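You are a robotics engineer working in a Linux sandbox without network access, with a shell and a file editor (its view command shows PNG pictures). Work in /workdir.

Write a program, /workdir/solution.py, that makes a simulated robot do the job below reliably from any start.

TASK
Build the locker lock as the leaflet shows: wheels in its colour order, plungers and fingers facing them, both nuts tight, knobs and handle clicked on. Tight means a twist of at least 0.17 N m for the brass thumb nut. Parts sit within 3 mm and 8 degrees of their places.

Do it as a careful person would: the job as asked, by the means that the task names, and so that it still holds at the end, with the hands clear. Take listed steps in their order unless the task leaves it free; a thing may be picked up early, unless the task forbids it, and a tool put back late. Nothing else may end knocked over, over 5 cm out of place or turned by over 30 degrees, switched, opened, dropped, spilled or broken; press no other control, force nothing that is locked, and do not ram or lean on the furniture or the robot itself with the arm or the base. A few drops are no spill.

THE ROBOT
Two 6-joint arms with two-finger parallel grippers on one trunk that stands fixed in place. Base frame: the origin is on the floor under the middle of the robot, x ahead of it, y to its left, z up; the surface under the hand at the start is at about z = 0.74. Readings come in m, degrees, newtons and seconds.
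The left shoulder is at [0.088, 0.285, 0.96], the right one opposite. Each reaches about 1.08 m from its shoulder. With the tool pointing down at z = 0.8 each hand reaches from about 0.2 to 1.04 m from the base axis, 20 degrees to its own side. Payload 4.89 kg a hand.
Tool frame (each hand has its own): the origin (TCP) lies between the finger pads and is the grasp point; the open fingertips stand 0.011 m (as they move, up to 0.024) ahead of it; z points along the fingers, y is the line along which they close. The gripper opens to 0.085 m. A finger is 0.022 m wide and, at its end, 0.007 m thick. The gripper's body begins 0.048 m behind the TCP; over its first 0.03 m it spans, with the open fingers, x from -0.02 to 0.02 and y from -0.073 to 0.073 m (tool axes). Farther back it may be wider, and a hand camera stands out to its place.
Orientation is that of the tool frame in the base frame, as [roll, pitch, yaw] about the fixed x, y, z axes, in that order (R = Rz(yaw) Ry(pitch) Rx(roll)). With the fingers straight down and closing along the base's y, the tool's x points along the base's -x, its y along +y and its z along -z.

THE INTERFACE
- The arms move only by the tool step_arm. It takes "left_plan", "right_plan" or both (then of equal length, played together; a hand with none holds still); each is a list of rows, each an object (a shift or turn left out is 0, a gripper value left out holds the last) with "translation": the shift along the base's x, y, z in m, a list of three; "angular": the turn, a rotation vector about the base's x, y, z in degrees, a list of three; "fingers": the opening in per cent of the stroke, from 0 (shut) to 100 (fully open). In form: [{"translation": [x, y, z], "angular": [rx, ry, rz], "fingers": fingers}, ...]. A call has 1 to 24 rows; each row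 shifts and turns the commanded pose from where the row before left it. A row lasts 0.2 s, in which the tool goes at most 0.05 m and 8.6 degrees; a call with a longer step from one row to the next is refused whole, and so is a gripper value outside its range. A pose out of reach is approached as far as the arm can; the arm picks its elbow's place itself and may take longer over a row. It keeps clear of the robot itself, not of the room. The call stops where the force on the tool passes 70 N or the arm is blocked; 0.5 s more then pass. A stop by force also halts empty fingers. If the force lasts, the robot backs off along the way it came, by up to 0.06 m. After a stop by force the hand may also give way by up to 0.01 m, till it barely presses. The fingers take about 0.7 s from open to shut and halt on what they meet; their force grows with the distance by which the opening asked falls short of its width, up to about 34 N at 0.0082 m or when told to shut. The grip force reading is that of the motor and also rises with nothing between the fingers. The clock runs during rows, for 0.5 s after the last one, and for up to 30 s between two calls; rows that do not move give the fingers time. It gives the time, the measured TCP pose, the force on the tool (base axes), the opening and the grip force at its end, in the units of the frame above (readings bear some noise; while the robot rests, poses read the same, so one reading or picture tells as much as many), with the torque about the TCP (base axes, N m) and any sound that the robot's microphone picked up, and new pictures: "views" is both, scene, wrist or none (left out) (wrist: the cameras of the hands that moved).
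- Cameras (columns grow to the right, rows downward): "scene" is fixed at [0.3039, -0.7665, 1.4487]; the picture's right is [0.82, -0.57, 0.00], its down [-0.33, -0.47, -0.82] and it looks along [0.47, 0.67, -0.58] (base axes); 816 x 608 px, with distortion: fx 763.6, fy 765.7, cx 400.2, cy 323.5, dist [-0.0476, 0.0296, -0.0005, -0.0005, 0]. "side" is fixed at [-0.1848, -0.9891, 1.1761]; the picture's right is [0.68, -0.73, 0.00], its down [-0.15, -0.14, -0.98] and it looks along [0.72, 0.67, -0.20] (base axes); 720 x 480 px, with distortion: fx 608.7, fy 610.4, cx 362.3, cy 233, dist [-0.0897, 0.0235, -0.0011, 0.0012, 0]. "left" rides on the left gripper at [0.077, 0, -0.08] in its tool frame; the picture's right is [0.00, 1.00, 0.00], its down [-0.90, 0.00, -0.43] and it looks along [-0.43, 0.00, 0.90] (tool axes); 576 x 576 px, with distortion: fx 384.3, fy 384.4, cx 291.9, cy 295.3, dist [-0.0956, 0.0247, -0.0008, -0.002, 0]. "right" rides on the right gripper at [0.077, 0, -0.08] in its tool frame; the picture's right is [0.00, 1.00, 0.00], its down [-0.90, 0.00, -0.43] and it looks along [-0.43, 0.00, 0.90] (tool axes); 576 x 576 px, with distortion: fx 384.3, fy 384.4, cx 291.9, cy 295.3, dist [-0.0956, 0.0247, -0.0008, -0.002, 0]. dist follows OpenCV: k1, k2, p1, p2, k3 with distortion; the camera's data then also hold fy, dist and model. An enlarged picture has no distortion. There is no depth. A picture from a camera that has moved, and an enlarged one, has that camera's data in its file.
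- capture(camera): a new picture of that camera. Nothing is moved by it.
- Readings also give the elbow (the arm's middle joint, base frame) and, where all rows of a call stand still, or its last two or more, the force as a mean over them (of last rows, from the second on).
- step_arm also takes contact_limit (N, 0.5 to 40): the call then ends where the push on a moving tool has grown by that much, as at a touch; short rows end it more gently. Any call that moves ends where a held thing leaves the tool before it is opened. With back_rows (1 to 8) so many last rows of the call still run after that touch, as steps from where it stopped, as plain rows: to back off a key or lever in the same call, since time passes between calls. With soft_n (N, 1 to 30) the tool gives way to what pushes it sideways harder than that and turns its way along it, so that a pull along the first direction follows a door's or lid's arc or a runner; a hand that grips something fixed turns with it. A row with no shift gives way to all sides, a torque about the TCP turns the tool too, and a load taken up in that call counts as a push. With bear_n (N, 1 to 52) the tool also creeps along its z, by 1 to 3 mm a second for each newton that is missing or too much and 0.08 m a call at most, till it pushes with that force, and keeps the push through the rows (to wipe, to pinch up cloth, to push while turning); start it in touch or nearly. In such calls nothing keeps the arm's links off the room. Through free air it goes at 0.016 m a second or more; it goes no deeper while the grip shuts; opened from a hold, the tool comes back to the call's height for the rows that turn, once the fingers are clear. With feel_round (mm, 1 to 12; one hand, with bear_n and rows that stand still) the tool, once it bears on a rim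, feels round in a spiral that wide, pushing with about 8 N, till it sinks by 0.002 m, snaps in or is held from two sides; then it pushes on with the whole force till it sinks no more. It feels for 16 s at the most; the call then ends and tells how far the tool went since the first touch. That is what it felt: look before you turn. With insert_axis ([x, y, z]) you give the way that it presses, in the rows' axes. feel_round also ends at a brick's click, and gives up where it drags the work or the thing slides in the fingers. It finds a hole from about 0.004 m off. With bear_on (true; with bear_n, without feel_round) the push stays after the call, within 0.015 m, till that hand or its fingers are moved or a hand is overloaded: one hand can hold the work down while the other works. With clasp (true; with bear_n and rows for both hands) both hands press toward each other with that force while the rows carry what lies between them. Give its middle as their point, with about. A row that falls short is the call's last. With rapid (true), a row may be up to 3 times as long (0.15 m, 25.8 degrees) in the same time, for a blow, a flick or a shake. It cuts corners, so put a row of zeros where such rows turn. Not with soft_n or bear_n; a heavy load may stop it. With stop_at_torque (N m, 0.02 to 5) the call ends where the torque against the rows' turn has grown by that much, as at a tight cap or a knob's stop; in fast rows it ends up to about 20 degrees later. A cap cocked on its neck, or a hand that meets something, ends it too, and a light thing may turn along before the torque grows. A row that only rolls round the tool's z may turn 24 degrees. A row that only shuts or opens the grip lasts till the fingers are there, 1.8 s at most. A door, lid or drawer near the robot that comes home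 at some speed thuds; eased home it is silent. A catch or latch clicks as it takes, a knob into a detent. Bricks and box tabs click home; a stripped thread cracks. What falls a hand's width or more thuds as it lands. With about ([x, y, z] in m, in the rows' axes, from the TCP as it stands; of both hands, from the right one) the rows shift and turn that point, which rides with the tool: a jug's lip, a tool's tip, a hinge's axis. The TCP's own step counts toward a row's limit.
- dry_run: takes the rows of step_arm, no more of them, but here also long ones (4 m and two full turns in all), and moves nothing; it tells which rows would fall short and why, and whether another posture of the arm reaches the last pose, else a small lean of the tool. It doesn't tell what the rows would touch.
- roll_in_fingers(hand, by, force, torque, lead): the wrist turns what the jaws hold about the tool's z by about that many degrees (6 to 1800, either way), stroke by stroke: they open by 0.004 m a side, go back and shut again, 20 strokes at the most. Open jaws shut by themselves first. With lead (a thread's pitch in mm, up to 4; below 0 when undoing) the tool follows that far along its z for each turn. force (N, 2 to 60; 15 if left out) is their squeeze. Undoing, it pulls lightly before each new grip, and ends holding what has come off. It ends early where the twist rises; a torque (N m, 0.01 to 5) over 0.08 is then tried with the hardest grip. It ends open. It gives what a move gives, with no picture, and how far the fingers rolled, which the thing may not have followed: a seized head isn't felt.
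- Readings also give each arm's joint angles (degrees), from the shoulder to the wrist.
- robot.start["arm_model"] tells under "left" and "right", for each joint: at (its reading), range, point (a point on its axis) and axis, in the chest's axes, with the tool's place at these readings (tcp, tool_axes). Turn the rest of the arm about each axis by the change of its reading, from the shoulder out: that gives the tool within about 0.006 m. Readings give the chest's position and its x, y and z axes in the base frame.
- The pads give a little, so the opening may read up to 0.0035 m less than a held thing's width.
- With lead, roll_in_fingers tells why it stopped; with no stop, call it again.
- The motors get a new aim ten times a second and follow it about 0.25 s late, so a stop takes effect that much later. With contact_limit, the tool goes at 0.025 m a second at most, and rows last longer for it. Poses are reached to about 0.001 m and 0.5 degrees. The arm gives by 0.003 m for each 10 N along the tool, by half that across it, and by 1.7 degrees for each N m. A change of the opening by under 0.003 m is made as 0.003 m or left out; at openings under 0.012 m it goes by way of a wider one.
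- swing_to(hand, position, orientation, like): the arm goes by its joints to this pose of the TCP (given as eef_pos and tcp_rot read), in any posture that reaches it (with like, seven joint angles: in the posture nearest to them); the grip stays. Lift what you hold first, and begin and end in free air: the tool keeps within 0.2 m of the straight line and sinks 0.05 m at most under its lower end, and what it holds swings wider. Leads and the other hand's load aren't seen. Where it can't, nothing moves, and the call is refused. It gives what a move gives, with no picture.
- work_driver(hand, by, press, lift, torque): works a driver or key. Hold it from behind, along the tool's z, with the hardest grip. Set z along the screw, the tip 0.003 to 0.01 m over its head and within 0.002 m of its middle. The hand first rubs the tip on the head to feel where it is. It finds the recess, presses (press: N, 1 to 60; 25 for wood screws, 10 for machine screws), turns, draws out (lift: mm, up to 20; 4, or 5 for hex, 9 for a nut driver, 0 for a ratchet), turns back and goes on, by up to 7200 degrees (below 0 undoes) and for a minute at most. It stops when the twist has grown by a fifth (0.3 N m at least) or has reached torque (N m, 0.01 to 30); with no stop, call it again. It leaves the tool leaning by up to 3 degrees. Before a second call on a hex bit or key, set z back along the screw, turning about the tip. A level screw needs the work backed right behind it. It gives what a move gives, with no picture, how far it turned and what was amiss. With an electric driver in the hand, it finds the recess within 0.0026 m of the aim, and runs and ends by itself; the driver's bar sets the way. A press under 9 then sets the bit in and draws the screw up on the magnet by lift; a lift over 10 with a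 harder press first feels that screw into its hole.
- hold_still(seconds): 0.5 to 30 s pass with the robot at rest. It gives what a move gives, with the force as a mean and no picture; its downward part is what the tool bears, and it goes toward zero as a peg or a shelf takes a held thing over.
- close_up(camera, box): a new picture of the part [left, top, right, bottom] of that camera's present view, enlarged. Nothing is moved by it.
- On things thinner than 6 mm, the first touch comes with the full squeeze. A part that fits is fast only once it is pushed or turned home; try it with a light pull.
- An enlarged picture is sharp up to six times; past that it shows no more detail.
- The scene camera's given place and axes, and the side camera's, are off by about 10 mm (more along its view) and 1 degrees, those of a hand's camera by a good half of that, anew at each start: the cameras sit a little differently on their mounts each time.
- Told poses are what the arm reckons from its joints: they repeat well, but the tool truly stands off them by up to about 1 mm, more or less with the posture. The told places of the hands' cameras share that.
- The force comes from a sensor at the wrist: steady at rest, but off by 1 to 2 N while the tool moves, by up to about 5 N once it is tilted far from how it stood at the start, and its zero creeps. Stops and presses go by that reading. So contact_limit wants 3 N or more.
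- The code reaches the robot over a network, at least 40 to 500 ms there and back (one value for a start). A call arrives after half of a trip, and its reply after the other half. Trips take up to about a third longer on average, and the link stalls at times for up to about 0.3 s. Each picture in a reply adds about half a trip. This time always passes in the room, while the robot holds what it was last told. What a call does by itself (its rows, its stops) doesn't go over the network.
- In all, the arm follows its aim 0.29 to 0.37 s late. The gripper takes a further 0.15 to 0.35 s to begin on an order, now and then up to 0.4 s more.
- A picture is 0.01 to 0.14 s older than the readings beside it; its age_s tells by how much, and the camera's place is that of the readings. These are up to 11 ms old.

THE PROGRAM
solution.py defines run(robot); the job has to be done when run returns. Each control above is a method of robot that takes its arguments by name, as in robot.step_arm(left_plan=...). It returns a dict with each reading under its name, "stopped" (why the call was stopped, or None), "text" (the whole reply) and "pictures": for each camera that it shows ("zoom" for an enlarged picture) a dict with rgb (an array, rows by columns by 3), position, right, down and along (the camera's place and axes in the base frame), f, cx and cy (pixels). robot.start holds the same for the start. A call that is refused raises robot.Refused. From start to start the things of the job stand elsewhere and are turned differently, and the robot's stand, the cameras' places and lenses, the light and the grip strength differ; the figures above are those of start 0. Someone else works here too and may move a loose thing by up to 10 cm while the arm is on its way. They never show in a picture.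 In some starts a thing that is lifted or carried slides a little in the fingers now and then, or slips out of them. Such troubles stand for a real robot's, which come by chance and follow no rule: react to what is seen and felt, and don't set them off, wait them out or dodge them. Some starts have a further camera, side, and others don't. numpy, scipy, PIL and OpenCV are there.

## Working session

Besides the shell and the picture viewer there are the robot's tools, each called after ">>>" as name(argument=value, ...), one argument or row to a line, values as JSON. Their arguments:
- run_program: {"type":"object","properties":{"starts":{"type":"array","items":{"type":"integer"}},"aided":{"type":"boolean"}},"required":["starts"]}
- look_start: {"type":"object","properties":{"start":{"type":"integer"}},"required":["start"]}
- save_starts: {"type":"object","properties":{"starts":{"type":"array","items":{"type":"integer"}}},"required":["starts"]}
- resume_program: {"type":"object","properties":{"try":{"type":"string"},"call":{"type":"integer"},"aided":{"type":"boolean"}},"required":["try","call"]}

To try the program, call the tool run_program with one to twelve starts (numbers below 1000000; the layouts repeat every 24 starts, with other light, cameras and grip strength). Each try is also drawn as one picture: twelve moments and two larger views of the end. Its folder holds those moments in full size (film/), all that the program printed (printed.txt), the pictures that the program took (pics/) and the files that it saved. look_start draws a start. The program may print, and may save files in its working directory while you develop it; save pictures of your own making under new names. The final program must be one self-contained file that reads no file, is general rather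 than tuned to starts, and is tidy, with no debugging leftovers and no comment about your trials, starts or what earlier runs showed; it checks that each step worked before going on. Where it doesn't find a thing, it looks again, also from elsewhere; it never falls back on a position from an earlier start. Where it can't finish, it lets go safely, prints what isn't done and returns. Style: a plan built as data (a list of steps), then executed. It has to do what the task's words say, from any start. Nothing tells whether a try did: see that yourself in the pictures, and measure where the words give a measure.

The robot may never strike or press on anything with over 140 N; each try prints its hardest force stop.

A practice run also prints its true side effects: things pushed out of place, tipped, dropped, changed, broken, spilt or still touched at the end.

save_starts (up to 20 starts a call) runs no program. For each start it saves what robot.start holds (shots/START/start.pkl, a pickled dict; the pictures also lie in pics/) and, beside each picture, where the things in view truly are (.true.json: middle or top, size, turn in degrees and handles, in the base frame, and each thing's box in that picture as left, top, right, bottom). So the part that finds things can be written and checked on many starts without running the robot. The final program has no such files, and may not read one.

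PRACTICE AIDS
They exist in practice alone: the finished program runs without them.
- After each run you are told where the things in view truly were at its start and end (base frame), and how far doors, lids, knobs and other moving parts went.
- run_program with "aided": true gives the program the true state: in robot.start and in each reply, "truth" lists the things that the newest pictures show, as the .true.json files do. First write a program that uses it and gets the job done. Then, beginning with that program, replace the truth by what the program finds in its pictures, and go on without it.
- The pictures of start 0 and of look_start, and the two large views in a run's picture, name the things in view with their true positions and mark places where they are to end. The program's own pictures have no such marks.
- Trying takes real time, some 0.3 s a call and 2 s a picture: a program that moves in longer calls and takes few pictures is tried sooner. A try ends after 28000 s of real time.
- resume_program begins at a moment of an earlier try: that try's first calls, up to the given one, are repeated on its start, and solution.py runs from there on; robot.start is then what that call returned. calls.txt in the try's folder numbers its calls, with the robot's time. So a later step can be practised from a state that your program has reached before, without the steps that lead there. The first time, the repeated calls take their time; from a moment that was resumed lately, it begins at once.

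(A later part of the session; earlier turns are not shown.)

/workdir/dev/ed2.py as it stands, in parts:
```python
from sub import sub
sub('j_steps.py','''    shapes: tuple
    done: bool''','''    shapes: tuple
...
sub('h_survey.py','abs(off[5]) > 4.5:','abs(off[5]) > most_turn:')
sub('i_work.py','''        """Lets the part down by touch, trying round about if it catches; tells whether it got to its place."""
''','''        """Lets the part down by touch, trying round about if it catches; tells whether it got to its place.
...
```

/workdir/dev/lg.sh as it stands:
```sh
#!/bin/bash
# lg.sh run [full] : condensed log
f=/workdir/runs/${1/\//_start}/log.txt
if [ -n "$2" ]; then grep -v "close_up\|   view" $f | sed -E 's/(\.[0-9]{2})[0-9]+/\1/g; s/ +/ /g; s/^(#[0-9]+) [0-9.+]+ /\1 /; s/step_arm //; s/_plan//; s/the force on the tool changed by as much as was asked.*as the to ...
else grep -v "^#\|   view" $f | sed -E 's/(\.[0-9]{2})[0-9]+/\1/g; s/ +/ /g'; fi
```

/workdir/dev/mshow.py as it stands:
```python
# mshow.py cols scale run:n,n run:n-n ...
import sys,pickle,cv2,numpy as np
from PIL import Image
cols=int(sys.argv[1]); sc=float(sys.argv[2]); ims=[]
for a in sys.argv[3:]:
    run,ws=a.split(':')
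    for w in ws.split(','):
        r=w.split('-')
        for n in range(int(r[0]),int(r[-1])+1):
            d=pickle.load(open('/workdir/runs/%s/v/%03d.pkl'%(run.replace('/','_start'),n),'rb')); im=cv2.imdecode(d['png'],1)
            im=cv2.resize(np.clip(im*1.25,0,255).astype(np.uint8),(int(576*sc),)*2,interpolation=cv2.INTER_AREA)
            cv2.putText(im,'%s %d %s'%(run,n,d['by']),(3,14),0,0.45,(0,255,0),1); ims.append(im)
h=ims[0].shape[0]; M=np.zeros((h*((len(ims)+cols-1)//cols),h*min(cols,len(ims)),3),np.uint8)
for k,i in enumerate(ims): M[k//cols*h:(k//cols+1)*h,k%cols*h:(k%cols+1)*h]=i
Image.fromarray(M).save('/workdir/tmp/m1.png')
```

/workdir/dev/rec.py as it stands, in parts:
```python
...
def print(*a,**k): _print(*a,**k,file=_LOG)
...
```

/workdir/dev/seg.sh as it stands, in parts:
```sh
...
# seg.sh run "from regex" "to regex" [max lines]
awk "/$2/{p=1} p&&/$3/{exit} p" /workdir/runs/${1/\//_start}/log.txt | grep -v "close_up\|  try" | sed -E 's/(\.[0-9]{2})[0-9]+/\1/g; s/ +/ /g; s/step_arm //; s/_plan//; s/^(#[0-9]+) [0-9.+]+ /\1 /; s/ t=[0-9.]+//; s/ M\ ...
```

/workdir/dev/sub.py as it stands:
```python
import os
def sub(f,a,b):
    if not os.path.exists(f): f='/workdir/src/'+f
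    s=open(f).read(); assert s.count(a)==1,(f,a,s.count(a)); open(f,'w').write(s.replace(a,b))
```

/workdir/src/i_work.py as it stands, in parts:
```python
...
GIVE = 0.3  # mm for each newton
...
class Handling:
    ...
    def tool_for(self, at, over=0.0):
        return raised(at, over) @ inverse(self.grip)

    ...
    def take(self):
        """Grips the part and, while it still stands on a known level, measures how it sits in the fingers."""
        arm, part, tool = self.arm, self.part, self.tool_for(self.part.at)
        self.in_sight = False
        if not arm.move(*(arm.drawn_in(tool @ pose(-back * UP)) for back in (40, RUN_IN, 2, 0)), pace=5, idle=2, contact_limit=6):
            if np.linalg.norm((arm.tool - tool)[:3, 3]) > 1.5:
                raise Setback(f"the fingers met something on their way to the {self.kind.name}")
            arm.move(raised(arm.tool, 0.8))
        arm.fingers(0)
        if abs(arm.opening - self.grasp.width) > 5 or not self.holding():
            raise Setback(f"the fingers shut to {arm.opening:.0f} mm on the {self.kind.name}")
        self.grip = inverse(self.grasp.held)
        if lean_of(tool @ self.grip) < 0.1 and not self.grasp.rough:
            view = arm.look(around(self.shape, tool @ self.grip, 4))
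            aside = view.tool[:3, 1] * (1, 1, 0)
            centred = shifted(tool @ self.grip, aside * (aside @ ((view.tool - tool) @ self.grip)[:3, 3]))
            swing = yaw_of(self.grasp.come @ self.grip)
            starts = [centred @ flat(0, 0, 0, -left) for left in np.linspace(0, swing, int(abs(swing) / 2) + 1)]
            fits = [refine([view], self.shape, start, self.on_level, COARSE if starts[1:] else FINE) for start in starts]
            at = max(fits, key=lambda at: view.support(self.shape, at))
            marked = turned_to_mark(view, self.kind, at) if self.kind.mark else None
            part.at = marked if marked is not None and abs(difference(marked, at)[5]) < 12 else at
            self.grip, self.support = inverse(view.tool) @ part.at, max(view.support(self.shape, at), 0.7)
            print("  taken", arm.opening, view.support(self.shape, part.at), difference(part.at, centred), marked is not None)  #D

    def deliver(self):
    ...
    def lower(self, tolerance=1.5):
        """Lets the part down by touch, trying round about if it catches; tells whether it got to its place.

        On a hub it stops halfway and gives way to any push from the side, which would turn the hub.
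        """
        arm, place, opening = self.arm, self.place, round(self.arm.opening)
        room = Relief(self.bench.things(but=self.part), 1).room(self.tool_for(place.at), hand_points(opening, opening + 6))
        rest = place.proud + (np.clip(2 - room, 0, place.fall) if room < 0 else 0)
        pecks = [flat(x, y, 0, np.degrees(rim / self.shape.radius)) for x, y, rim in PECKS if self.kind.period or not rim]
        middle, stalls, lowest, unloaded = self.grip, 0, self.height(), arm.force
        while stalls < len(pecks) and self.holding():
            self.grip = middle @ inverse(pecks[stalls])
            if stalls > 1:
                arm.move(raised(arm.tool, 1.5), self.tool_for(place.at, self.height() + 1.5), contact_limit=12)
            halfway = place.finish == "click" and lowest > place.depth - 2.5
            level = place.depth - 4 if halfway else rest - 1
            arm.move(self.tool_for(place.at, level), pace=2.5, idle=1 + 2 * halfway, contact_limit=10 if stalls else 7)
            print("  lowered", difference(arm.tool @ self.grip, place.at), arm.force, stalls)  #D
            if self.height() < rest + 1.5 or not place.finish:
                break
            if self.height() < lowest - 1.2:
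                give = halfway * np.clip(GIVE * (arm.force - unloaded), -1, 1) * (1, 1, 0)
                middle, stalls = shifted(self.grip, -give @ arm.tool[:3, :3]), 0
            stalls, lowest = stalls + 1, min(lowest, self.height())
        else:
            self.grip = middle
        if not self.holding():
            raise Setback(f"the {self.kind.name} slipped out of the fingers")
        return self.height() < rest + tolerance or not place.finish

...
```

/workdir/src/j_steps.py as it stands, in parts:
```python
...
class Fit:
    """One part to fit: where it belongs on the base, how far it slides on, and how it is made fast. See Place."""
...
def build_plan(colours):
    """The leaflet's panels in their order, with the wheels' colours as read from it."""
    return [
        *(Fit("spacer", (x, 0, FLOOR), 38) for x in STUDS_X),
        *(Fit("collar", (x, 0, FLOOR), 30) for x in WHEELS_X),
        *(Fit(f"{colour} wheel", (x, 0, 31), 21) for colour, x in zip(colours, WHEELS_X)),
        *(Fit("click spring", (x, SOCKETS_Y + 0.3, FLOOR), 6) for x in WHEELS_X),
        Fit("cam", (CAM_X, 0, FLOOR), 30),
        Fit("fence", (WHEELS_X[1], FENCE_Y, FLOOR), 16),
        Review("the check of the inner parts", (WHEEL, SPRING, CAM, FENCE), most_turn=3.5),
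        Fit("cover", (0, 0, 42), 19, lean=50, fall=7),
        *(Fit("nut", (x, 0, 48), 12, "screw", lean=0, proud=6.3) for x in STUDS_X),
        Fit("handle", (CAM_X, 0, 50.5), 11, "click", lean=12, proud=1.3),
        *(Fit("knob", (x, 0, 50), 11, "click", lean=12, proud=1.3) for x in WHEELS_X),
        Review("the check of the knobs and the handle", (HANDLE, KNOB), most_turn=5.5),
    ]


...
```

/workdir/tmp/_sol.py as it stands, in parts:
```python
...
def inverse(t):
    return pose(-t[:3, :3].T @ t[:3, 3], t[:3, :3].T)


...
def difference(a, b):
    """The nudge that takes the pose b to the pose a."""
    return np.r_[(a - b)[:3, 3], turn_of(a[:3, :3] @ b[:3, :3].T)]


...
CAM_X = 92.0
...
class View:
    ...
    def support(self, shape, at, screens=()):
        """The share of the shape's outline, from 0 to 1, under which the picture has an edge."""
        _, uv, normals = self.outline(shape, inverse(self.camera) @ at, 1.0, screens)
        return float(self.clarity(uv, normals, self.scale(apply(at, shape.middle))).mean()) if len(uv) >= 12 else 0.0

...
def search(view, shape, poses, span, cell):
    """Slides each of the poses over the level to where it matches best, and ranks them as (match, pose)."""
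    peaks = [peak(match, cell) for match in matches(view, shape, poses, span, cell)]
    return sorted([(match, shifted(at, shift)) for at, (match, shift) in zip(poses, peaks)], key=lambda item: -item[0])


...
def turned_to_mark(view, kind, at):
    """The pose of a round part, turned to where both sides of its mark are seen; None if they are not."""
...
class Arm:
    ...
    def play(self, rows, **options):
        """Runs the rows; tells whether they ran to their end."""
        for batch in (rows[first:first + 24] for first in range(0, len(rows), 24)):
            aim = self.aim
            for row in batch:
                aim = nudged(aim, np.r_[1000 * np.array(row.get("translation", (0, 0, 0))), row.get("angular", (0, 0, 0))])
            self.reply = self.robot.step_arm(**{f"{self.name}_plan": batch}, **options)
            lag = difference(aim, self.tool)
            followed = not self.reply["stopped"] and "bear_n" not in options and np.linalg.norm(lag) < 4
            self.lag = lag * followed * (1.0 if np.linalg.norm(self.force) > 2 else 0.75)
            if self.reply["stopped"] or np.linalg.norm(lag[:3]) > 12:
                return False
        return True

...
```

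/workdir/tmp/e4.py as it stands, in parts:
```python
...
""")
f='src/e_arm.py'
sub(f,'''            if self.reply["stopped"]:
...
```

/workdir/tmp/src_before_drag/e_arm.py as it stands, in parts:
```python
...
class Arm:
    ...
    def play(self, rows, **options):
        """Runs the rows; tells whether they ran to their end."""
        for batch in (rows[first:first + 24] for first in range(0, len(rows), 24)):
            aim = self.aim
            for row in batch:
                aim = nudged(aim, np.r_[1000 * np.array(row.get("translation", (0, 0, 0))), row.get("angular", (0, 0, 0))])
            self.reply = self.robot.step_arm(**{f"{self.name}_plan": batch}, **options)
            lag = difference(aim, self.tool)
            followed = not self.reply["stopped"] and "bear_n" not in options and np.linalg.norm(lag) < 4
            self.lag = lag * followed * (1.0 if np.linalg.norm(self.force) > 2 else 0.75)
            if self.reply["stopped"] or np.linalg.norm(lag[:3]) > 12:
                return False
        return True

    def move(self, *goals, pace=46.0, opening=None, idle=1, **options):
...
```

```bash
cd /workdir; dev/lg.sh 026/124 | grep -v "try \|ring\|patch" | sed -n '/MOVE red wheel/,/MOVE blue/p;/review red/p;/review yellow/p;/MOVE cover/,$p' | cut -c1-130; echo; dev/lg.sh 026/127 | grep -v "try \|ring\|patch" | tail -26 | cut -c1-130
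```

```text
MOVE red wheel left seat 30.0 23.0 
 confirm red wheel 0.94 [-0.87 -0.46 0. 0. 0. 1. ] True
 taken 13.2 0.80 [ 0.43 -0.15 0. 0. -0. 2. ] True
 held 13.2 0.80 0.80
 base [-0.83 1.05] 0.85
 aimed [ 0.79 0.8 22.74 -0.14 -0.18 -0.05]
 lowered [ 0.62 0.76 -0.04 -0.05 -0.22 -0.05] [-1.5 0.8 1.4] 0
 left [0.38 1.34 0. 0. 0. 0. ] 0.93
MOVE yellow wheel left seat 18.00 23.0 
 confirm yellow wheel 0.91 [-0.66 -1.37 0. 0. 0. -1. ] True
 taken 12.8 0.91 [0.72 0.49 0. 0. 0. 0. ] True
 held 12.8 0.91 0.76
 slid 0.83 [0.54 0.36 0. 0. 0. 0. ]
 base [ 0.12 -0.53] 0.80
 aimed [ 0.42 0.32 23.21 0.11 0.04 -0.02]
 lowered [ 1.97 1.38 13.97 0.34 -0.51 0.08] [ 3.9 0.8 -1.6] 0
 lowered [1.89 1.08 2.01 0.2 0.08 0.01] [5.8 4.5 1.6] 1
 lowered [1.89 1.08 1.61 0.2 0.08 0.01] [5.9 4.6 1.3] 1
 lowered [1.23 1.05 2.01 0.16 0.17 0.01] [5.9 3.8 1.7] 2
 lowered [ 2.85 1.43 2.63 0.1 -0.18 0.05] [8.6 3. 2.4] 3
 lowered [ 2.1 2.26 0.86 0.3 -0.42 0.18] [13.1 8.2 4.3] 4
 left [0.05 0.16 0. 0. 0. 0. ] 0.93
MOVE blue wheel right seat 0.0 23.0 
 review red wheel [ 0.43 0.61 0.78 -0. -0. -3. ] [-3. -3.] [0.89, 0.81]
 review yellow wheel [-0.35 0.25 0.9 0. 0. 0. ] [0. 1.] [0.93, 0.94]
MOVE cover right seat 18.0 66.0 
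 confirm cover 1.0 [-0.69 -0.02 0. 0. 0. -0.2 ] False
 taken 56.0 0.99 [-0.18 0.05 0. 0. 0. 0.06] False
 held 56.0 0.99 0.99
 base [0.71 0.45] 0.97
 aimed [-0.43 0.65 20.46 0.15 -0.42 -0.08]
 lowered [-0.22 1.15 0.11 -0.15 -0.23 0.09] [-0.4 -0.3 0.3] 0
 left [ 0.48 0.86 0. 0. -0. 0.07] 0.99
MOVE nut right None 0.0 33.8 
 confirm nut 0.92 [-2.64 2.48 0. 0. 0. 0. ] False
 taken 23.2 0.96 [ 0.66 -0.25 0. 0. 0. 0. ] False
 held 22.8 0.96 0.84
 aimed [-0.64 -0.32 21.94 -0.03 -0.03 -0.21]
 lowered [-0.44 -0.12 0.14 -0.03 -0.03 -0.21] [0.4 0.6 1.3] 0
 confirm nut 0.89 [-1.06 -0.71 0. 0. 0. 0. ] False
MOVE nut left screw 0.0 33.8 
 confirm nut 0.91 [ 0.76 -0.82 0. 0. 0. 0. ] False
 taken 23.59 0.95 [0.08 0.15 0. 0. 0. 0. ] False
 held 23.59 0.95 0.93
 base [0.56 0.46] 0.92
 aimed [ 0.79 0.01 14.18 0.21 -0.09 -0.04]
 lowered [ 0.25 -0.13 6.38 -0.08 -0.02 -0.04] [-0.7 -0.5 -0.6] 0
 screwed False 4.0 4.18
 screwed False 1.5 2.48
 screwed True 0.5 2.08
 left [-0.39 0.34 0. 0. 0. 0. ] 0.94
MOVE nut right None 30.0 33.8 
 confirm nut 0.95 [-2.09 0.94 0. 0. 0. 0. ] False
 taken 23.59 0.89 [-0.17 -0.01 0. 0. 0. 0. ] False
 held 23.59 0.89 0.97
 aimed [ 0.44 -0.19 22.08 0.06 -0.11 0.17]
 lowered [ 0.54 -0.39 0.28 0.06 -0.11 0.17] [-0.6 -1.4 2.1] 0
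 confirm nut 0.99 [ 1.19 -0.64 0. 0. -0. 0. ] False
MOVE nut right screw 0.0 33.8 
 confirm nut 0.90 [ 0.3 -0.11 0. 0. 0. 0. ] False
 taken 23.2 0.93 [0.79 0.13 0. 0. 0. 0. ] False
 held 23.2 0.93 0.94
 base [0.02 0.85] 0.86
 aimed [-0.3 -0.1 14.54 0.03 0. 0. ]
 lowered [-0.2 0.3 6.14 0.03 0. 0. ] [-0.9 2.1 2.5] 0
 screwed False 4.5 4.24
 screwed False 2.5 2.44
 screwed True 0.0 2.24
 left [-0.31 -0.02 0. 0. 0. 0. ] 0.98
MOVE handle right click 0.0 22.0 
 confirm handle 0.82 [-1.4 1.14 0. 0. 0. 0.28] False
 taken 12.0 0.68 [ 0.14 0.08 0. 0. 0. -0.11] False
SETBACK the right arm did not get where it was sent
 examine handle [ 578.65 -282.88 750. ] 40 0.67 [ 576.02 -284.15 758.04] 43.42 -24.81
 examine handle [ 576.02 -284.15 758.04] 18 0.69 [ 576.1 -284.15 758.08] 42.80 155.24
MOVE handle right click 0.0 22.0 
 confirm handle 0.71 [0.09 0.4 0. 0. 0. 0. ] False
 held 12.0 inf 0.77
 slid 0.80 [ 0.1 -0.39 -0.54 0. -0.63 -0.83]
 hub [-0.56 -0.18] 0.92
 aimed [ 0.48 -0.85 12.34 0. -0.33 -0.1 ]
 lowered [ 0.31 -0.01 6.95 0.19 0.17 -0.01] [-0.3 0.5 -0.2] 0
 lowered [ 0.35 0.27 0.84 0.19 0.07 -0.11] [0. 0. 1.7] 1
 pressed snap -2.85 [-2. 0.2 3.3]
 left [-0.19 0.4 0. 0. 0. 0.35] 0.85
MOVE knob right click 11.99 35.0 
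 confirm knob 0.81 [-1.74 1.28 0. 0. 0. -1. ] True
 taken 25.2 0.76 [ 0.3 0.11 0. -0. -0. -2. ] True
 held 25.2 0.77 0.79
 hub [ 1.17 -0.42] 0.94
 aimed [ 0.62 -0.33 12.75 0.12 -0.12 -0.2 ]
 lowered [-0.25 0.12 10.34 -0.19 -0.04 0.38] [-1.4 0. 5.8] 0
 lowered [ 0.02 0.12 10.24 -0.19 -0.04 0.38] [-1.5 0. 5.9] 1
 lowered [ 0.03 -0.19 10.83 -0.19 -0.04 0.28] [-1.5 -0.3 6.4] 2
 lowered [ 0.52 0.01 6.95 0.2 -0.18 -0.2 ] [-0.2 -0.3 -0.1] 3
 lowered [ 0.33 0.1 0.95 0.2 -0.18 -0.2 ] [-0.7 0.1 1.9] 1
 pressed snap -4.91 [-3.4 -0.1 3. ]
 left [-0.11 -0.35 0. 0. 0. 0. ] 0.86
MOVE knob right click 12.00 35.0 
 confirm knob 0.81 [-1.88 1.74 0. 0. 0. -0. ] True
 taken 25.2 0.83 [0.15 0.33 0. 0. 0. 0. ] True
 held 25.2 0.83 0.84
 hub [-1.57 -0.54] 0.87
 aimed [ 0.59 0.53 13.1 0.16 -0.06 -0.11]
 lowered [ 0.03 0.83 10.1 0.35 -0.12 -0.07] [-0.9 1.9 6.3] 0
 lowered [ 0.28 0.52 10. 0.35 -0.12 -0.07] [-0.8 1.6 6.2] 1
 lowered [ 0.71 0.72 10.9 -0.02 0. -0.05] [-1.9 1. 6.7] 2
 lowered [ 0.21 -0.38 2.9 -0.02 0. -0.05] [0.9 3.6 0.7] 3
 lowered [ 0.1 -0.25 1.3 0.04 -0.12 0.47] [0.4 1.8 1.9] 1
 pressed snap -5.97 [0.2 1.2 3.9]
 left [ 0.39 -0.14 0. 0. 0. 0. ] 0.85
MOVE knob right click 0.0 35.0 
 confirm knob 0.80 [-1.63 2.58 0. 0. 0. 4. ] True
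 taken 25.2 0.71 [ 0.14 -0. 0. 0. 0. 0. ] True
 held 25.2 0.71 0.79
 hub [1.05 0.54] 0.95
 aimed [ 0.34 -0.33 13.33 0.13 -0.15 0.06]
 lowered [ 0.16 -0.07 6.94 -0.34 0. 0.06] [-0.5 0.3 0.1] 0
 lowered [ 0.23 -0.33 1.14 -0.34 0. 0.06] [-0.2 0.4 1.2] 1
 pressed snap -6.26 [-0.2 0.6 0.1]
 left [0.5 0.35 0. 0. 0. 0. ] 0.85
 base [-0.58 -0.7 ] 0.94
 base [-0.1 -0.4] 0.92
 review knob [0.28 0.2 1.11 0. 0. 0. ] [0. 0.] [0.81, 0.87]
 review knob [ 0.28 0.2 0.88 -0. -0. 2. ] [3. 2.] [0.73, 0.79]
 review knob [0.25 0.47 1.22 0. 0. 1. ] [ 1. -1.] [0.85, 0.85]
 review handle [ 0.22 0.89 -0.41 0. 0. 0.63] [] [0.84, 0.75]

 taken 25.2 0.82 [-0.41 0.33 0. 0. 0. 2. ] True
 held 25.2 0.82 0.75
 hub [ 0.23 -0.2 ] 0.83
 aimed [ 0.06 -0.84 13.23 0.2 -0.18 -0.04]
 lowered [ 0.27 -0.17 7.23 -0.27 0. -0.03] [-0.5 0.2 0.5] 0
 lowered [ 0.58 -0.18 1.43 -0.17 0.03 -0.03] [-0.6 0.1 3.4] 1
 pressed snap -5.27 [-1.5 -0.4 3.8]
 left [0.61 0.21 0. 0. 0. 0. ] 0.84
 base [0.09 0.96] 0.95
 base [ 0.4 -0.5] 0.93
 review knob [ 0.53 0.07 0.32 0. 0. -1. ] [-1. -3.] [0.79, 0.84]
 review handle [ 0.53 -0.57 -2.34 0. 0. 0.04] [] [0.86, 0.78]
 review knob [0.4 0.44 0.09 0. 0. 0. ] [0. 0.] [0.83, 0.86]
 review knob [ 0.7 -0.1 -0.53 0. 0. -2. ] [-2. -3.] [0.84, 0.84]
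MOVE handle right click 0.0 22.0 
 confirm handle 0.84 [ 0.09 -0.31 0. 0. 0. 0.65] False
 taken 12.0 0.75 [0.21 0.48 0. 0. 0. 1.16] False
 lowered [ 0.66 -0.56 -2.18 0.11 -0.08 0.37] [ 2.2 -1.1 -2.9] 0
 pressed -2.57 [-1.1 -1. 2.7]
 left [ 0.04 -0.45 0. 0. 0. 0.16] 0.84
 base [-0.12 -0.15] 0.94
 base [ 0.06 -0.28] 0.93
 review knob [ 0.65 0.17 -0.03 0. 0. -1. ] [-1. -3.] [0.77, 0.84]
 review handle [ 0.55 -0.34 -2.23 0. 0. -0.53] [] [0.84, 0.76]
 review knob [ 0.54 0.46 -0.31 0. 0. 0. ] [-1. 0.] [0.83, 0.84]
 review knob [ 0.83 -0.18 -0.95 0. 0. -3. ] [-3. -4.] [0.84, 0.83]
```

View /workdir/runs/026_start124/film.png

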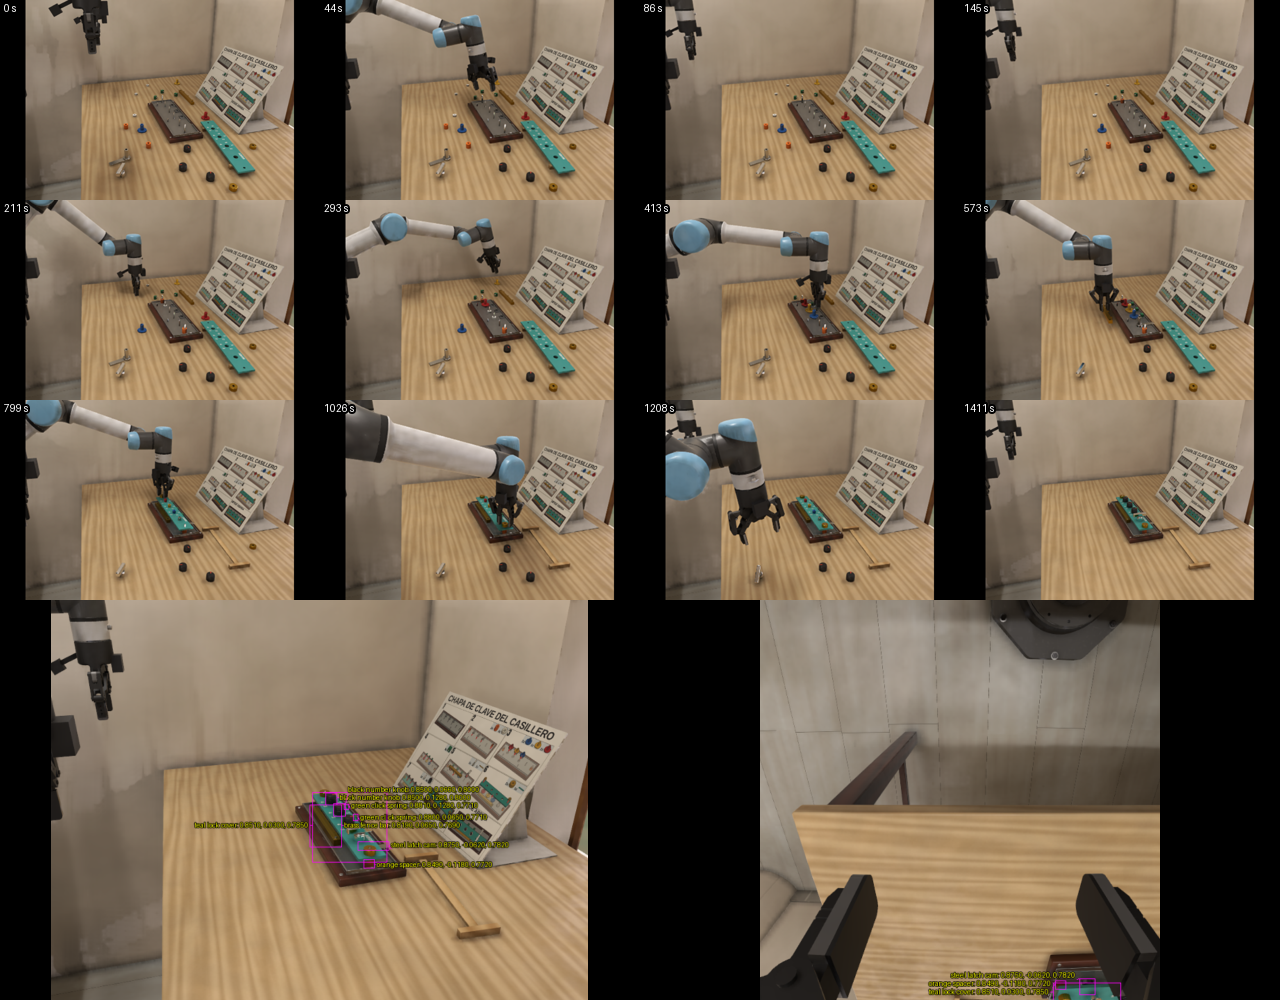

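```bash
cd /workdir/dev; cat > wy3.py <<'E'
import re,glob,pickle,numpy as np,collections
def tr(run,n):
    try: return pickle.load(open('/workdir/runs/%s/v/%03d.pkl'%(run,n),'rb'))['truth'] or []
    except Exception: return []
R={'knob':[],'wheel':[]}; H=[]
for f in sorted(glob.glob('/workdir/runs/0[12]*/log.txt')):
    run=f.split('/')[-2]; txt=open(f).read()
    if int(run[:3])<16: continue
    for blk in txt.split('MOVE ')[1:]:
        head=blk.split('\n')[0]; key='knob' if head.startswith('knob') else 'wheel' if 'wheel' in head else 'handle' if 'handle' in head else None
        b=re.findall(r'view (\d+) by inspect',blk); t=re.search(r'taken \S+ \S+ \[(.*?)\] (\w+)',blk)
        if not key or not b or not t or 'aimed' not in blk: continue
        pre=blk.split('aimed')[0].strip().split('\n')[-1]; pos=np.array(eval(re.search(r't=\S+ (\[.*?\])',pre).group(1)))
        c=[x for x in tr(run,int(b[0])) if key in x['name'] and abs(x['centre'][1]*1000-pos[1])<20 and abs(x['centre'][0]-.85)<.01]
        if c and key=='handle': H.append(tuple(c[0]['foot_top_z']))
        elif c: R[key].append((round(float(t.group(1).split()[-1])),c[0]['yaw']+90))
for k,v in R.items():
    v=np.array(v); print(k,len(v),'rms now',v[:,1].std(),'without',(v[:,0]+v[:,1]).std(), 'max',abs(v[:,1]).max(),abs(v.sum(1)).max())
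    for s in sorted(set(v[:,0])): print('  ',s,dict(sorted(collections.Counter(v[v[:,0]==s,1].astype(int).tolist()).items())))
print(collections.Counter(H))
E
timeout 500 python3 wy3.py; grep -h "review handle" ../runs/02[456]*/log.txt | sed -E 's/.*[a-z] \[([^]]*)\].*/\1/' | awk '{printf "%.1f ", $3}'; cd ..; dev/lg.sh 026/125 | grep -v "try \|ring\|patch" | sed -n '/MOVE handle/,$p' | cut -c1-130 | head -70
```

```text
knob 41 rms now 1.3161695183641016 without 0.3483623623679439 max 3.0 1.0
   -2.0 {2: 3}
   -1.0 {0: 1, 1: 9, 2: 1}
   0.0 {-1: 1, 0: 10}
   1.0 {-1: 6, 0: 1}
   2.0 {-3: 1, -2: 8}
wheel 138 rms now 0.867176671227976 without 0.7013654279746586 max 5.0 2.0
   -1.0 {1: 2}
   0.0 {-2: 1, -1: 25, 0: 74, 1: 26, 2: 1}
   1.0 {-3: 1, -2: 1, -1: 6}
   3.0 {-5: 1}
Counter()
-1.2 -1.7 -1.3 -1.2 -1.4 -0.2 -1.7 0.4 -2.0 -0.6 -1.6 -2.1 -1.4 -1.1 -1.9 -0.8 -1.7 -1.9 0.1 -0.4 -1.6 -0.4 -2.2 -1.7 -2.0 -2.3 -2.2 -1.8 -0.9 -2.1 -1.3 MOVE handle right click 0.0 22.0 
 confirm handle 0.72 [1.16 0.65 0. 0. 0. 0.62] False
 taken 12.0 0.70 [-0.31 -0.48 0. 0. 0. -0.8 ] False
 held 12.0 0.70 0.80
 hub [-1.08 0.23] 0.85
 aimed [ 0.14 0.23 13.22 0.08 -0.21 -0.01]
 lowered [ 0.35 0.26 7.32 -0.02 0.18 -0.01] [ 0. -0.5 -0.9] 0
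 lowered [ 0.64 0.35 5.02 -0.12 -0.02 -0.01] [ 1.1 -1.3 6.3] 1
 lowered [ 0.41 -0.31 4.22 0.08 -0.11 -0.01] [ 1. -0.3 1.6] 1
 lowered [ 1.23 -0.35 4.23 -0.11 -0.42 -0.02] [ 1.8 -1.8 5.7] 2
 lowered [ 0.48 -0.34 4.22 -0.22 0.07 -0.87] [ 1.2 -1.2 0. ] 3
 lowered [ 0.71 0.23 4.72 -0.02 -0.11 0.04] [ 0.7 -1.6 7.8] 4
 lowered [-0.3 -0.18 4.12 -0.02 0.18 -0.21] [-0.2 -0.5 -0.5] 5
 lowered [ 0.97 -0.97 3.83 -0.42 0.08 -0.21] [ 0.4 -3.9 3.5] 6
 lowered [ 0.84 0.66 3.92 0.18 -0.01 -0.11] [-1. -0.4 5.9] 7
 lowered [ 0.5 -0. 4.72 0. -0.22 0.01] [-1.2 -0.8 8.5] 8
 lowered [ 0.48 -0.25 4.02 -0.04 -0.21 0.06] [ 0.6 -0.9 -0.8] 9
 lowered [ 1.64 -0.71 4.82 -0.12 -0.02 -0.21] [ 0.7 -3.9 4.3] 10
 lowered [ 2.37 0.42 5.05 0.1 -1.01 0.39] [ 0.7 -0.9 1. ] 11
 lowered [ 1.09 0.6 4.73 0.28 -0.21 -0.21] [3.1 0.6 6.9] 12
 lowered [-0.11 0.57 4.92 -0.02 0.18 0.19] [ 0. -0.6 1. ] 13
 lowered [ 0.2 -0.49 4.73 -0.02 0.18 0.19] [-1.8 -1.2 7.7] 14
 lowered [ 0.25 -1.32 4.03 -0.42 -0.32 -0.32] [-0.7 0.4 0.7] 15
 held 12.0 0.70 0.57
 slid 0.85 [ 0.1 0.24 -3.82 -0.17 0.12 1.55]
 held 12.0 0.85 0.83
 hub [ 0.38 -0.43] 0.86
 aimed [ 0.17 -0.29 12.8 -0.09 -0.09 -0.07]
 lowered [ 0.17 -0.29 7. -0.09 -0.09 -0.07] [ 0.4 -0.6 -0.6] 0
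 lowered [ 0.19 -0.35 1.1 -0.09 -0.09 -0.07] [ 0.1 -0.1 1.2] 1
 pressed snap -0.50 [ 0.5 -0.3 1.7]
 left [ 0.26 0.15 0. 0. 0. -1.02] 0.85
MOVE knob left click 8.53e-07 35.0 
 confirm knob 0.83 [-1.33 -0.82 0. 0. 0. 0. ] True
 taken 25.3 0.70 [ 0.06 -0.06 0. 0. 0. 0. ] True
 held 25.3 0.70 0.15
 slid 0.69 [2.08 0.6 0. 0. 0. 0. ]
 held 25.3 0.7 0.72
 hub [-0.78 0.2 ] 0.85
 aimed [-0.2 0.4 13.48 0.09 -0.37 0.3 ]
 lowered [ 0.06 0.27 8.49 0.03 -0.5 0.3 ] [ 0.1 -0.8 2.1] 0
 lowered [ 1.04 0.14 8.38 -0.04 -0.31 -0. ] [-0.5 -0.7 1.6] 1
 lowered [ 0.61 0.12 -0.43 0.12 0.17 -0. ] [-0.2 -0.5 -0.5] 2
 pressed snap -4.92 [ 0.9 -1.3 2.3]
 left [0.14 0.05 0. 0. 0. 0. ] 0.76
MOVE knob right click 6.00 35.0 
 confirm knob 0.81 [0.24 0.51 0. 0. 0. 2. ] True
 taken 25.3 0.73 [0.01 0.21 0. 0. 0. 0. ] True
 held 25.3 0.73 0.73
 hub [0.9 0.47] 0.91
 aimed [ 0.08 0.3 12.62 0.08 -0.27 -0.05]
 lowered [ 0.04 0.48 6.91 0.23 0.21 -0.02] [ 0.3 -0.2 -0.3] 0
 lowered [ 0.21 0.32 1.11 0.23 0.21 -0.02] [ 0.4 -0.4 0.8] 1
 pressed snap -5.77 [-0.5 -0.4 3.3]
 left [0.45 0.37 0. 0. 0. 0. ] 0.80
MOVE knob right click 0.0 35.0 
 confirm knob 0.83 [-0.32 -0.55 0. 0. 0. 2. ] True
 taken 25.3 0.72 [0.19 0.25 0. 0. 0. 0. ] True
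 held 24.8 0.72 0.08
 slid 0.26 [ 2.19 -0.71 13.03 -4.4 -13.64 -0.04]
 aimed [ 0.07 0.32 21.98 -0.22 -0.02 -0.27]
 lowered [ 0.07 0.22 -1.12 -0.22 -0.02 0.23] [-0.1 0.1 0.1] 0
SETBACK the knob cannot be made out in the fingers
 examine knob [ 828.19 -446.29 750. ] 31 0.89 [ 827.73 -446.71 750. ] 1.20e-06 -50.96
MOVE knob right click 0.0 35.0 
 confirm knob 0.82 [ 0.61 0.06 0. 0. 0. -3. ] True
 taken 25.3 0.74 [ 0.08 0.14 0. 0. 0. -1. ] True
 held 24.5 0.75 0.07
 slid 0.24 [ 5.42 -0.13 3.38 -8.23 -27.27 0.03]
 aimed [-0.62 0.29 21.87 0.02 0.03 -0.14]
```

```bash
cd /workdir/dev; grep -B1 "held 24.[58]" ../runs/026_start125/log.txt | cut -c1-80; python3 - <<'E'
from common import *
import re
txt=open('/workdir/runs/026_start125/log.txt').read()
ns=[int(n) for n in re.findall(r'view (\d+) by has_slid\n  held 24\.[58]',txt)]
print(ns)
os.system('python3 mshow.py 3 0.65 026/125:%d,%d,%d'%(ns[0]-1,ns[0],ns[1]))
E
```

```text
   view 277 by has_slid
  held 24.8 0.7254989538264324 0.08071330145790329
--
   view 285 by has_slid
  held 24.5 0.7537663376247581 0.0792668887211749
[277, 285]
```

View /workdir/tmp/m1.png

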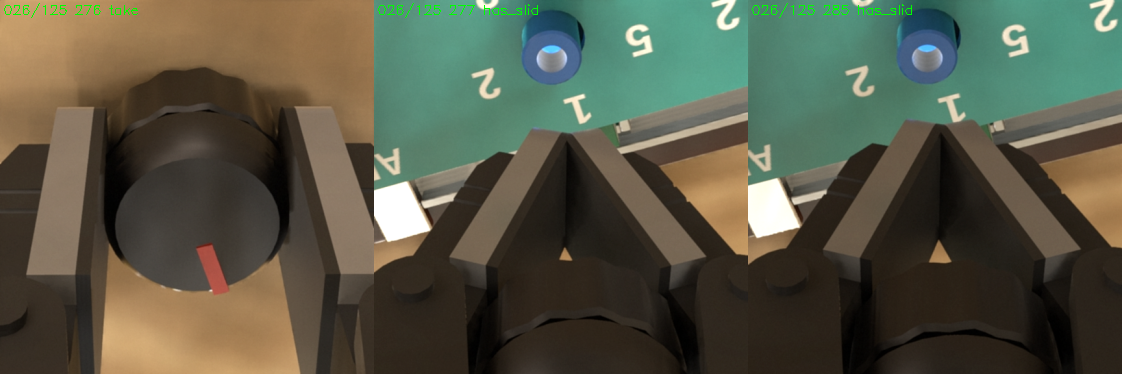

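```bash
cd /workdir; f=runs/026_start125/log.txt; L=$(grep -n "view 275 by" $f | cut -d: -f1); sed -n "$((L-3)),$((L+115))p" $f | grep -v "close_up\|try \|view " | sed -E 's/(\.[0-9]{2})[0-9]+/\1/g; s/ +/ /g; s/^(#[0-9]+) [0-9.+]+ /\1 /; s/step_arm //; s/_plan//; s/the force on the tool changed by as much as was asked.*as the tool got/touch/' | tr -d "'," | cut -c1-170
```

```text
MOVE knob right click 0.0 35.0 
#727 {right: 17} t=1895.8 [832.3 -446.2 832.6] [-180.0 -0.1 -159.2] F[0.2 -0.5 -0.1] M[0.08 -0.03 0.01] w34.8/0.1 
 confirm knob 0.83 [-0.32 -0.55 0. 0. 0. 2. ] True
#729 {right: 16 contact_limit: 6} t=1900.0 [831.6 -446.7 767.9] [-180.0 -0.1 -157.2] F[-0.1 -0.7 -0.2] M[0.13 -0.09 0.01] w34.8/0.0 
#730 {right: 1} t=1901.4 [831.6 -446.7 767.9] [-180.0 -0.1 -157.2] F[0.1 -0.7 -0.2] M[0.14 -0.05 0.01] w25.3/34.4 
 taken 25.3 0.72 [0.19 0.25 0. 0. 0. 0. ] True
#732 {right: 3 contact_limit: 15} t=1903.0 [831.5 -446.6 782.4] [-180.0 -0.1 -157.2] F[0.0 -1.0 -0.6] M[0.17 -0.07 0.01] w25.3/35.1 
#733 {right: 24} t=1909.1 [735.5 5.3 817.0] [179.8 0.0 162.1] F[0.1 -0.9 -0.6] M[0.14 -0.04 0.0] w24.8/23.9 
#734 {right: 9} t=1911.7 [850.7 4.6 866.9] [179.8 0.0 162.1] F[-0.1 -0.3 0.0] M[0.05 -0.09 0.02] w24.8/25.0 
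 held 24.8 0.72 0.08
 slid 0.26 [ 2.19 -0.71 13.03 -4.4 -13.64 -0.04]
#736 {right: 3 contact_limit: 15} t=1914.0 [850.5 4.9 881.8] [179.8 0.0 162.1] F[-0.1 -0.6 -0.3] M[0.1 -0.08 0.0] w24.8/24.4 
#737 {right: 24} t=1920.1 [774.8 -347.5 800.5] [-179.8 -0.2 -157.4] F[0.1 0.0 -0.2] M[0.02 -0.05 0.02] w24.5/24.9 
#738 {right: 9} t=1922.7 [833.1 -446.4 798.9] [-179.8 -0.2 -157.4] F[0.0 -0.2 -0.3] M[0.05 -0.06 0.0] w24.5/24.9 
#739 {right: 4 contact_limit: 7} t=1924.2 [831.9 -446.8 790.0] [-179.8 -0.2 -157.4] F[0.0 -0.2 -0.3] M[0.05 -0.05 0.02] w24.5/25.0 
 aimed [ 0.07 0.32 21.98 -0.22 -0.02 -0.27]
#740 {right: 11 contact_limit: 7} t=1927.2 [831.9 -446.9 766.9] [-179.8 -0.2 -156.9] F[-0.1 0.1 0.1] M[0.02 -0.07 0.02] w24.5/24.7 
 lowered [ 0.07 0.22 -1.12 -0.22 -0.02 0.23] [-0.1 0.1 0.1] 0
#741 {right: 1} t=1928.2 [831.9 -446.9 767.0] [-179.8 -0.2 -156.9] F[0.1 0.2 0.0] M[0.01 -0.05 0.03] w24.5/24.7 
#742 {right: 1} t=1929.8 [831.9 -446.9 767.1] [-179.8 -0.2 -156.9] F[0.0 0.1 0.1] M[0.01 -0.06 0.03] w31.2/0.1 
#743 {right: 6} t=1931.8 [832.4 -446.3 831.6] [-179.8 -0.2 -156.9] F[0.3 -0.6 -0.7] M[0.1 -0.02 -0.01] w31.2/0.1 
#744 {right: 5} t=1933.6 [832.3 -446.1 871.1] [-179.8 -0.2 -156.9] F[0.3 -0.5 0.0] M[0.08 -0.03 0.0] w31.2/0.2 
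SETBACK the knob cannot be made out in the fingers
#745 {right: 9} t=1936.2 [803.0 -439.9 992.1] [179.9 8.1 178.0] F[0.8 -0.5 0.0] M[0.09 0.05 0.02] w85.3/0.0 
#747 {right: 14} t=1940.2 [837.0 -404.8 985.0] [172.1 1.5 108.0] F[0.3 -0.6 -0.3] M[0.09 -0.02 0.03] w85.3/0.0 
#749 {right: 24} t=1946.1 [835.2 -447.3 870.0] [-172.3 -0.7 -92.0] F[0.4 -0.1 0.1] M[0.03 0.01 0.01] w85.3/0.1 
#750 {right: 2} t=1947.3 [835.2 -447.3 870.0] [-172.3 -0.7 -92.1] F[0.3 -0.4 0.0] M[0.08 -0.01 0.01] w85.3/0.0 
#752 {right: 17} t=1951.7 [841.6 -441.4 881.3] [-179.9 8.1 178.3] F[0.1 -0.1 -0.4] M[0.04 -0.06 0.01] w85.3/0.0 
#754 {right: 17} t=1956.2 [846.0 -446.5 870.8] [171.8 -0.6 88.2] F[0.4 0.0 0.2] M[0.02 0.02 0.01] w85.3/0.0 
 examine knob [ 828.19 -446.29 750. ] 31 0.89 [ 827.73 -446.71 750. ] 1.20e-06 -50.96
MOVE knob right click 0.0 35.0 
#756 {right: 20} t=1964.1 [827.8 -446.8 831.3] [179.9 0.1 -158.9] F[0.6 -0.6 -0.1] M[0.12 0.03 0.01] w34.8/0.0 
 confirm knob 0.82 [ 0.61 0.06 0. 0. 0. -3. ] True
#758 {right: 16 contact_limit: 6} t=1968.3 [828.3 -446.8 767.3] [179.9 0.0 -161.7] F[0.6 -0.4 -0.3] M[0.09 0.01 0.02] w34.8/0.0 
#759 {right: 1} t=1969.9 [828.3 -446.8 767.3] [179.9 0.0 -161.7] F[0.6 -0.5 -0.1] M[0.12 0.01 0.02] w25.3/35.0 
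 taken 25.3 0.74 [ 0.08 0.14 0. 0. 0. -1. ] True
#761 {right: 3 contact_limit: 15} t=1971.5 [828.3 -446.7 782.3] [179.9 0.0 -161.7] F[-0.1 -0.5 -0.3] M[0.07 -0.07 -0.01] w25.3/35.0 
#762 {right: 24} t=1977.6 [733.7 4.9 815.9] [180.0 0.0 163.2] F[0.3 -0.2 -0.5] M[0.07 -0.02 0.0] w24.5/24.8 
#763 {right: 9} t=1980.2 [848.7 5.2 865.8] [180.0 0.1 163.2] F[0.4 -0.4 -0.4] M[0.06 -0.02 0.03] w24.5/24.8 
 held 24.5 0.75 0.07
 slid 0.24 [ 5.42 -0.13 3.38 -8.23 -27.27 0.03]
#765 {right: 3 contact_limit: 15} t=1982.6 [848.8 5.2 880.9] [180.0 0.1 163.2] F[0.2 -0.5 -0.2] M[0.1 -0.03 -0.01] w24.5/24.6 
#766 {right: 24} t=1988.7 [769.8 -347.9 799.3] [-179.6 0.0 -160.8] F[0.3 -0.3 -0.5] M[0.09 -0.03 0.02] w24.0/24.9 
#767 {right: 9} t=1991.3 [827.5 -447.0 797.6] [-179.7 0.0 -160.8] F[0.3 -0.1 -0.6] M[0.04 -0.02 0.03] w24.0/24.2 
#768 {right: 4 contact_limit: 7} t=1992.9 [827.5 -446.9 789.2] [179.9 0.0 -160.8] F[-0.2 -0.7 -0.2] M[0.13 -0.09 0.04] w24.0/25.0 
 aimed [-0.62 0.29 21.87 0.02 0.03 -0.14]
#769 {right: 11 contact_limit: 7} t=1995.9 [827.4 -446.7 766.1] [179.9 0.0 -160.8] F[0.2 -0.7 -0.3] M[0.14 -0.01 0.03] w24.0/24.4 
 lowered [-0.72 0.49 -1.23 0.02 0.03 -0.14] [ 0.2 -0.7 -0.3] 0
#770 {right: 1} t=1996.8 [827.5 -446.7 766.1] [179.9 0.0 -160.8] F[0.1 -0.7 -0.4] M[0.14 -0.03 0.03] w24.0/24.8 
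#771 {right: 1} t=1998.7 [827.5 -446.7 766.1] [179.9 0.0 -160.8] F[0.3 -0.8 -0.1] M[0.14 -0.01 0.04] w30.7/0.1 
#772 {right: 6} t=2000.7 [826.9 -446.5 831.3] [179.9 0.0 -160.8] F[0.5 -0.2 -0.6] M[0.05 -0.01 0.01] w30.7/0.1 
#773 {right: 6} t=2002.7 [827.1 -446.5 870.9] [179.9 0.0 -160.8] F[0.3 -0.4 -0.5] M[0.08 -0.03 0.01] w30.7/0.0 
SETBACK the knob cannot be made out in the fingers
#774 {right: 8} t=2005.2 [799.4 -439.7 992.3] [179.9 7.9 178.1] F[0.6 0.0 -0.7] M[0.02 0.01 0.01] w85.3/0.1 
#776 {right: 14} t=2009.1 [834.0 -405.0 985.0] [172.2 1.5 107.9] F[-0.1 -0.4 -0.9] M[0.08 -0.09 0.03] w85.3/0.1 
#778 {right: 24} t=2015.0 [835.5 -446.2 869.3] [-171.9 -0.8 -91.8] F[0.8 0.0 0.0] M[0.03 0.04 0.02] w85.3/0.1 
#779 {right: 2} t=2016.2 [835.5 -446.2 869.3] [-171.9 -0.8 -91.8] F[0.9 0.0 0.2] M[0.03 0.05 0.03] w85.3/0.0 
#781 {right: 17} t=2020.7 [842.4 -442.1 881.6] [-180.0 8.0 178.1] F[0.6 -0.2 -0.3] M[0.05 0.0 0.03] w85.3/0.0 
#783 {right: 17} t=2025.1 [846.7 -448.2 870.8] [171.8 -0.5 88.0] F[0.7 0.2 -0.6] M[0.0 0.03 0.02] w85.3/0.1 
 examine knob [ 828.32 -446.36 750. ] 31 0.88 [ 827.87 -446.43 750. ] 0.0 -53.87
MOVE knob right click 0.0 35.0 
#785 {right: 24} t=2033.4 [829.6 -447.9 833.8] [179.7 -0.1 -97.7] F[0.5 -0.5 0.0] M[0.11 0.01 0.03] w34.8/0.1 
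#786 {right: 4} t=2035.0 [828.6 -447.4 831.7] [179.8 -0.1 -89.9] F[0.8 -0.5 -0.4] M[0.1 0.06 0.05] w34.8/0.1 
 confirm knob 0.81 [-0.06 0.74 0. 0. 0. -3. ] True
#788 {right: 16 contact_limit: 6} t=2039.2 [828.5 -447.0 767.2] [-179.9 -0.2 -92.8] F[0.3 -0.8 -0.4] M[0.14 -0.03 0.03] w34.8/0.1 
#789 {right: 1} t=2040.8 [828.6 -447.0 767.2] [-179.9 -0.2 -92.8] F[0.1 -1.0 -0.3] M[0.17 -0.06 0.03] w25.3/34.6 
 taken 25.3 0.77 [-0.15 0.07 0. 0. 0. 2. ] True
#791 {right: 3 contact_limit: 15} t=2042.5 [828.3 -446.9 782.4] [-179.9 -0.2 -92.8] F[0.5 -0.7 -1.0] M[0.14 0.01 0.0] w25.3/34.3 
#792 {right: 24} t=2048.6 [735.2 3.8 815.2] [180.0 -0.2 -127.7] F[0.3 -0.7 -0.8] M[0.13 -0.01 0.01] w25.3/34.7 
```

```bash
cd /workdir/dev; cat > ed3.py <<'E'
from sub import sub
sub('i_work.py','''            at = max(fits, key=lambda at: view.support(self.shape, at))
            marked = turned_to_mark(view, self.kind, at) if self.kind.mark else None
            part.at = marked if marked is not None and abs(difference(marked, at)[5]) < 12 else at
            self.grip, self.support = inverse(view.tool) @ part.at, max(view.support(self.shape, at), 0.7)
            print("  taken", arm.opening, view.support(self.shape, part.at), difference(part.at, centred), marked is not None)  #D
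''','''            part.at = max(fits, key=lambda at: view.support(self.shape, at))
            self.grip, self.support = inverse(view.tool) @ part.at, max(view.support(self.shape, part.at), 0.7)
            print("  taken", arm.opening, view.support(self.shape, part.at), difference(part.at, centred), False)  #D
''')
sub('i_work.py','''        On a hub it stops halfway and gives way to any push from the side, which would turn the hub.
''','''        At each halt it gives way to a push from the side; on a hub, which that would turn, it halts halfway.
''')
sub('i_work.py','''            halfway = place.finish == "click" and lowest > place.depth - 2.5
            level = place.depth - 4 if halfway else rest - 1
            arm.move(self.tool_for(place.at, level), pace=2.5, idle=1 + 2 * halfway, contact_limit=10 if stalls else 7)
''','''            if place.finish == "click" and lowest > place.depth - 2.5:
                arm.move(self.tool_for(place.at, place.depth - 4), pace=2.5, idle=3, contact_limit=5)
            else:
                arm.move(self.tool_for(place.at, rest - 1), pace=2.5, contact_limit=10 if stalls else 7)
''')
sub('i_work.py','''                give = halfway * np.clip(GIVE * (arm.force - unloaded), -1, 1) * (1, 1, 0)
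''','''                push = arm.force - unloaded
                give = np.clip(GIVE * push, -1.2, 1.2) * (1, 1, 0) * (np.linalg.norm(push[:2]) > push[2])
''')
sub('j_steps.py','Fit("handle", (CAM_X, 0, 50.5), 11, "click", lean=12, proud=1.3)','Fit("handle", (CAM_X, 0, 50), 11.5, "click", lean=12, proud=1.8)')
sub('e_arm.py','''            followed = not self.reply["stopped"] and "bear_n" not in options and np.linalg.norm(lag) < 4
            self.lag = lag * followed * (1.0 if np.linalg.norm(self.force) > 2 else 0.75)
''','''            load = np.linalg.norm(self.force)
            followed = not self.reply["stopped"] and "bear_n" not in options and np.linalg.norm(lag) < max(4, load)
            self.lag = lag * followed * (1.0 if load > 2 else 0.75)
''')
E
python3 ed3.py; cd ..; grep -h "lowered" runs/026*/log.txt | awk '{print $NF}' | sort -n | uniq -c | tr '\n' ';'; for s in $(seq 120 131); do dev/lg.sh 026/$s | grep "^MOVE\|lowered" | awk -v s=$s '/^MOVE/{if(n>4)print s,m,n; m=$2" "$3" "$4" "$5; n=0; next}{n++} END{if(n>4)print s,m,n}'; done; grep -h "^ *left \[" runs/026*/log.txt | awk '{printf "%.2f\n",$NF}' | sort -n | head -8 | tr '\n' ' '; echo;  grep -h "  confirm" runs/026*/log.txt | sed -E 's/.*confirm ([a-z ]+) (0\.[0-9][0-9]|1\.0).*/\2 \1/' | sort -n | head -8 | tr '\n' ';'
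```

```text
    273 0;     70 1;     11 2;      8 3;      5 4;      4 5;      2 6;      2 7;      2 8;      2 9;      2 10;      1 11;      1 12;      1 13;      1 14;      1 15;123 click spring left seat 11
124 yellow wheel left seat 6
124 cam right seat 0.0 6
124 knob right click 11.99 5
124 knob right click 12.00 5
125 handle right click 0.0 19
126 click spring left seat 6
0.63 0.66 0.67 0.68 0.71 0.71 0.72 0.72 
0.00 red wheel;0.67 handle;0.71 click spring;0.71 handle;0.71 handle;0.72 handle;0.72 handle;0.73 handle;
```

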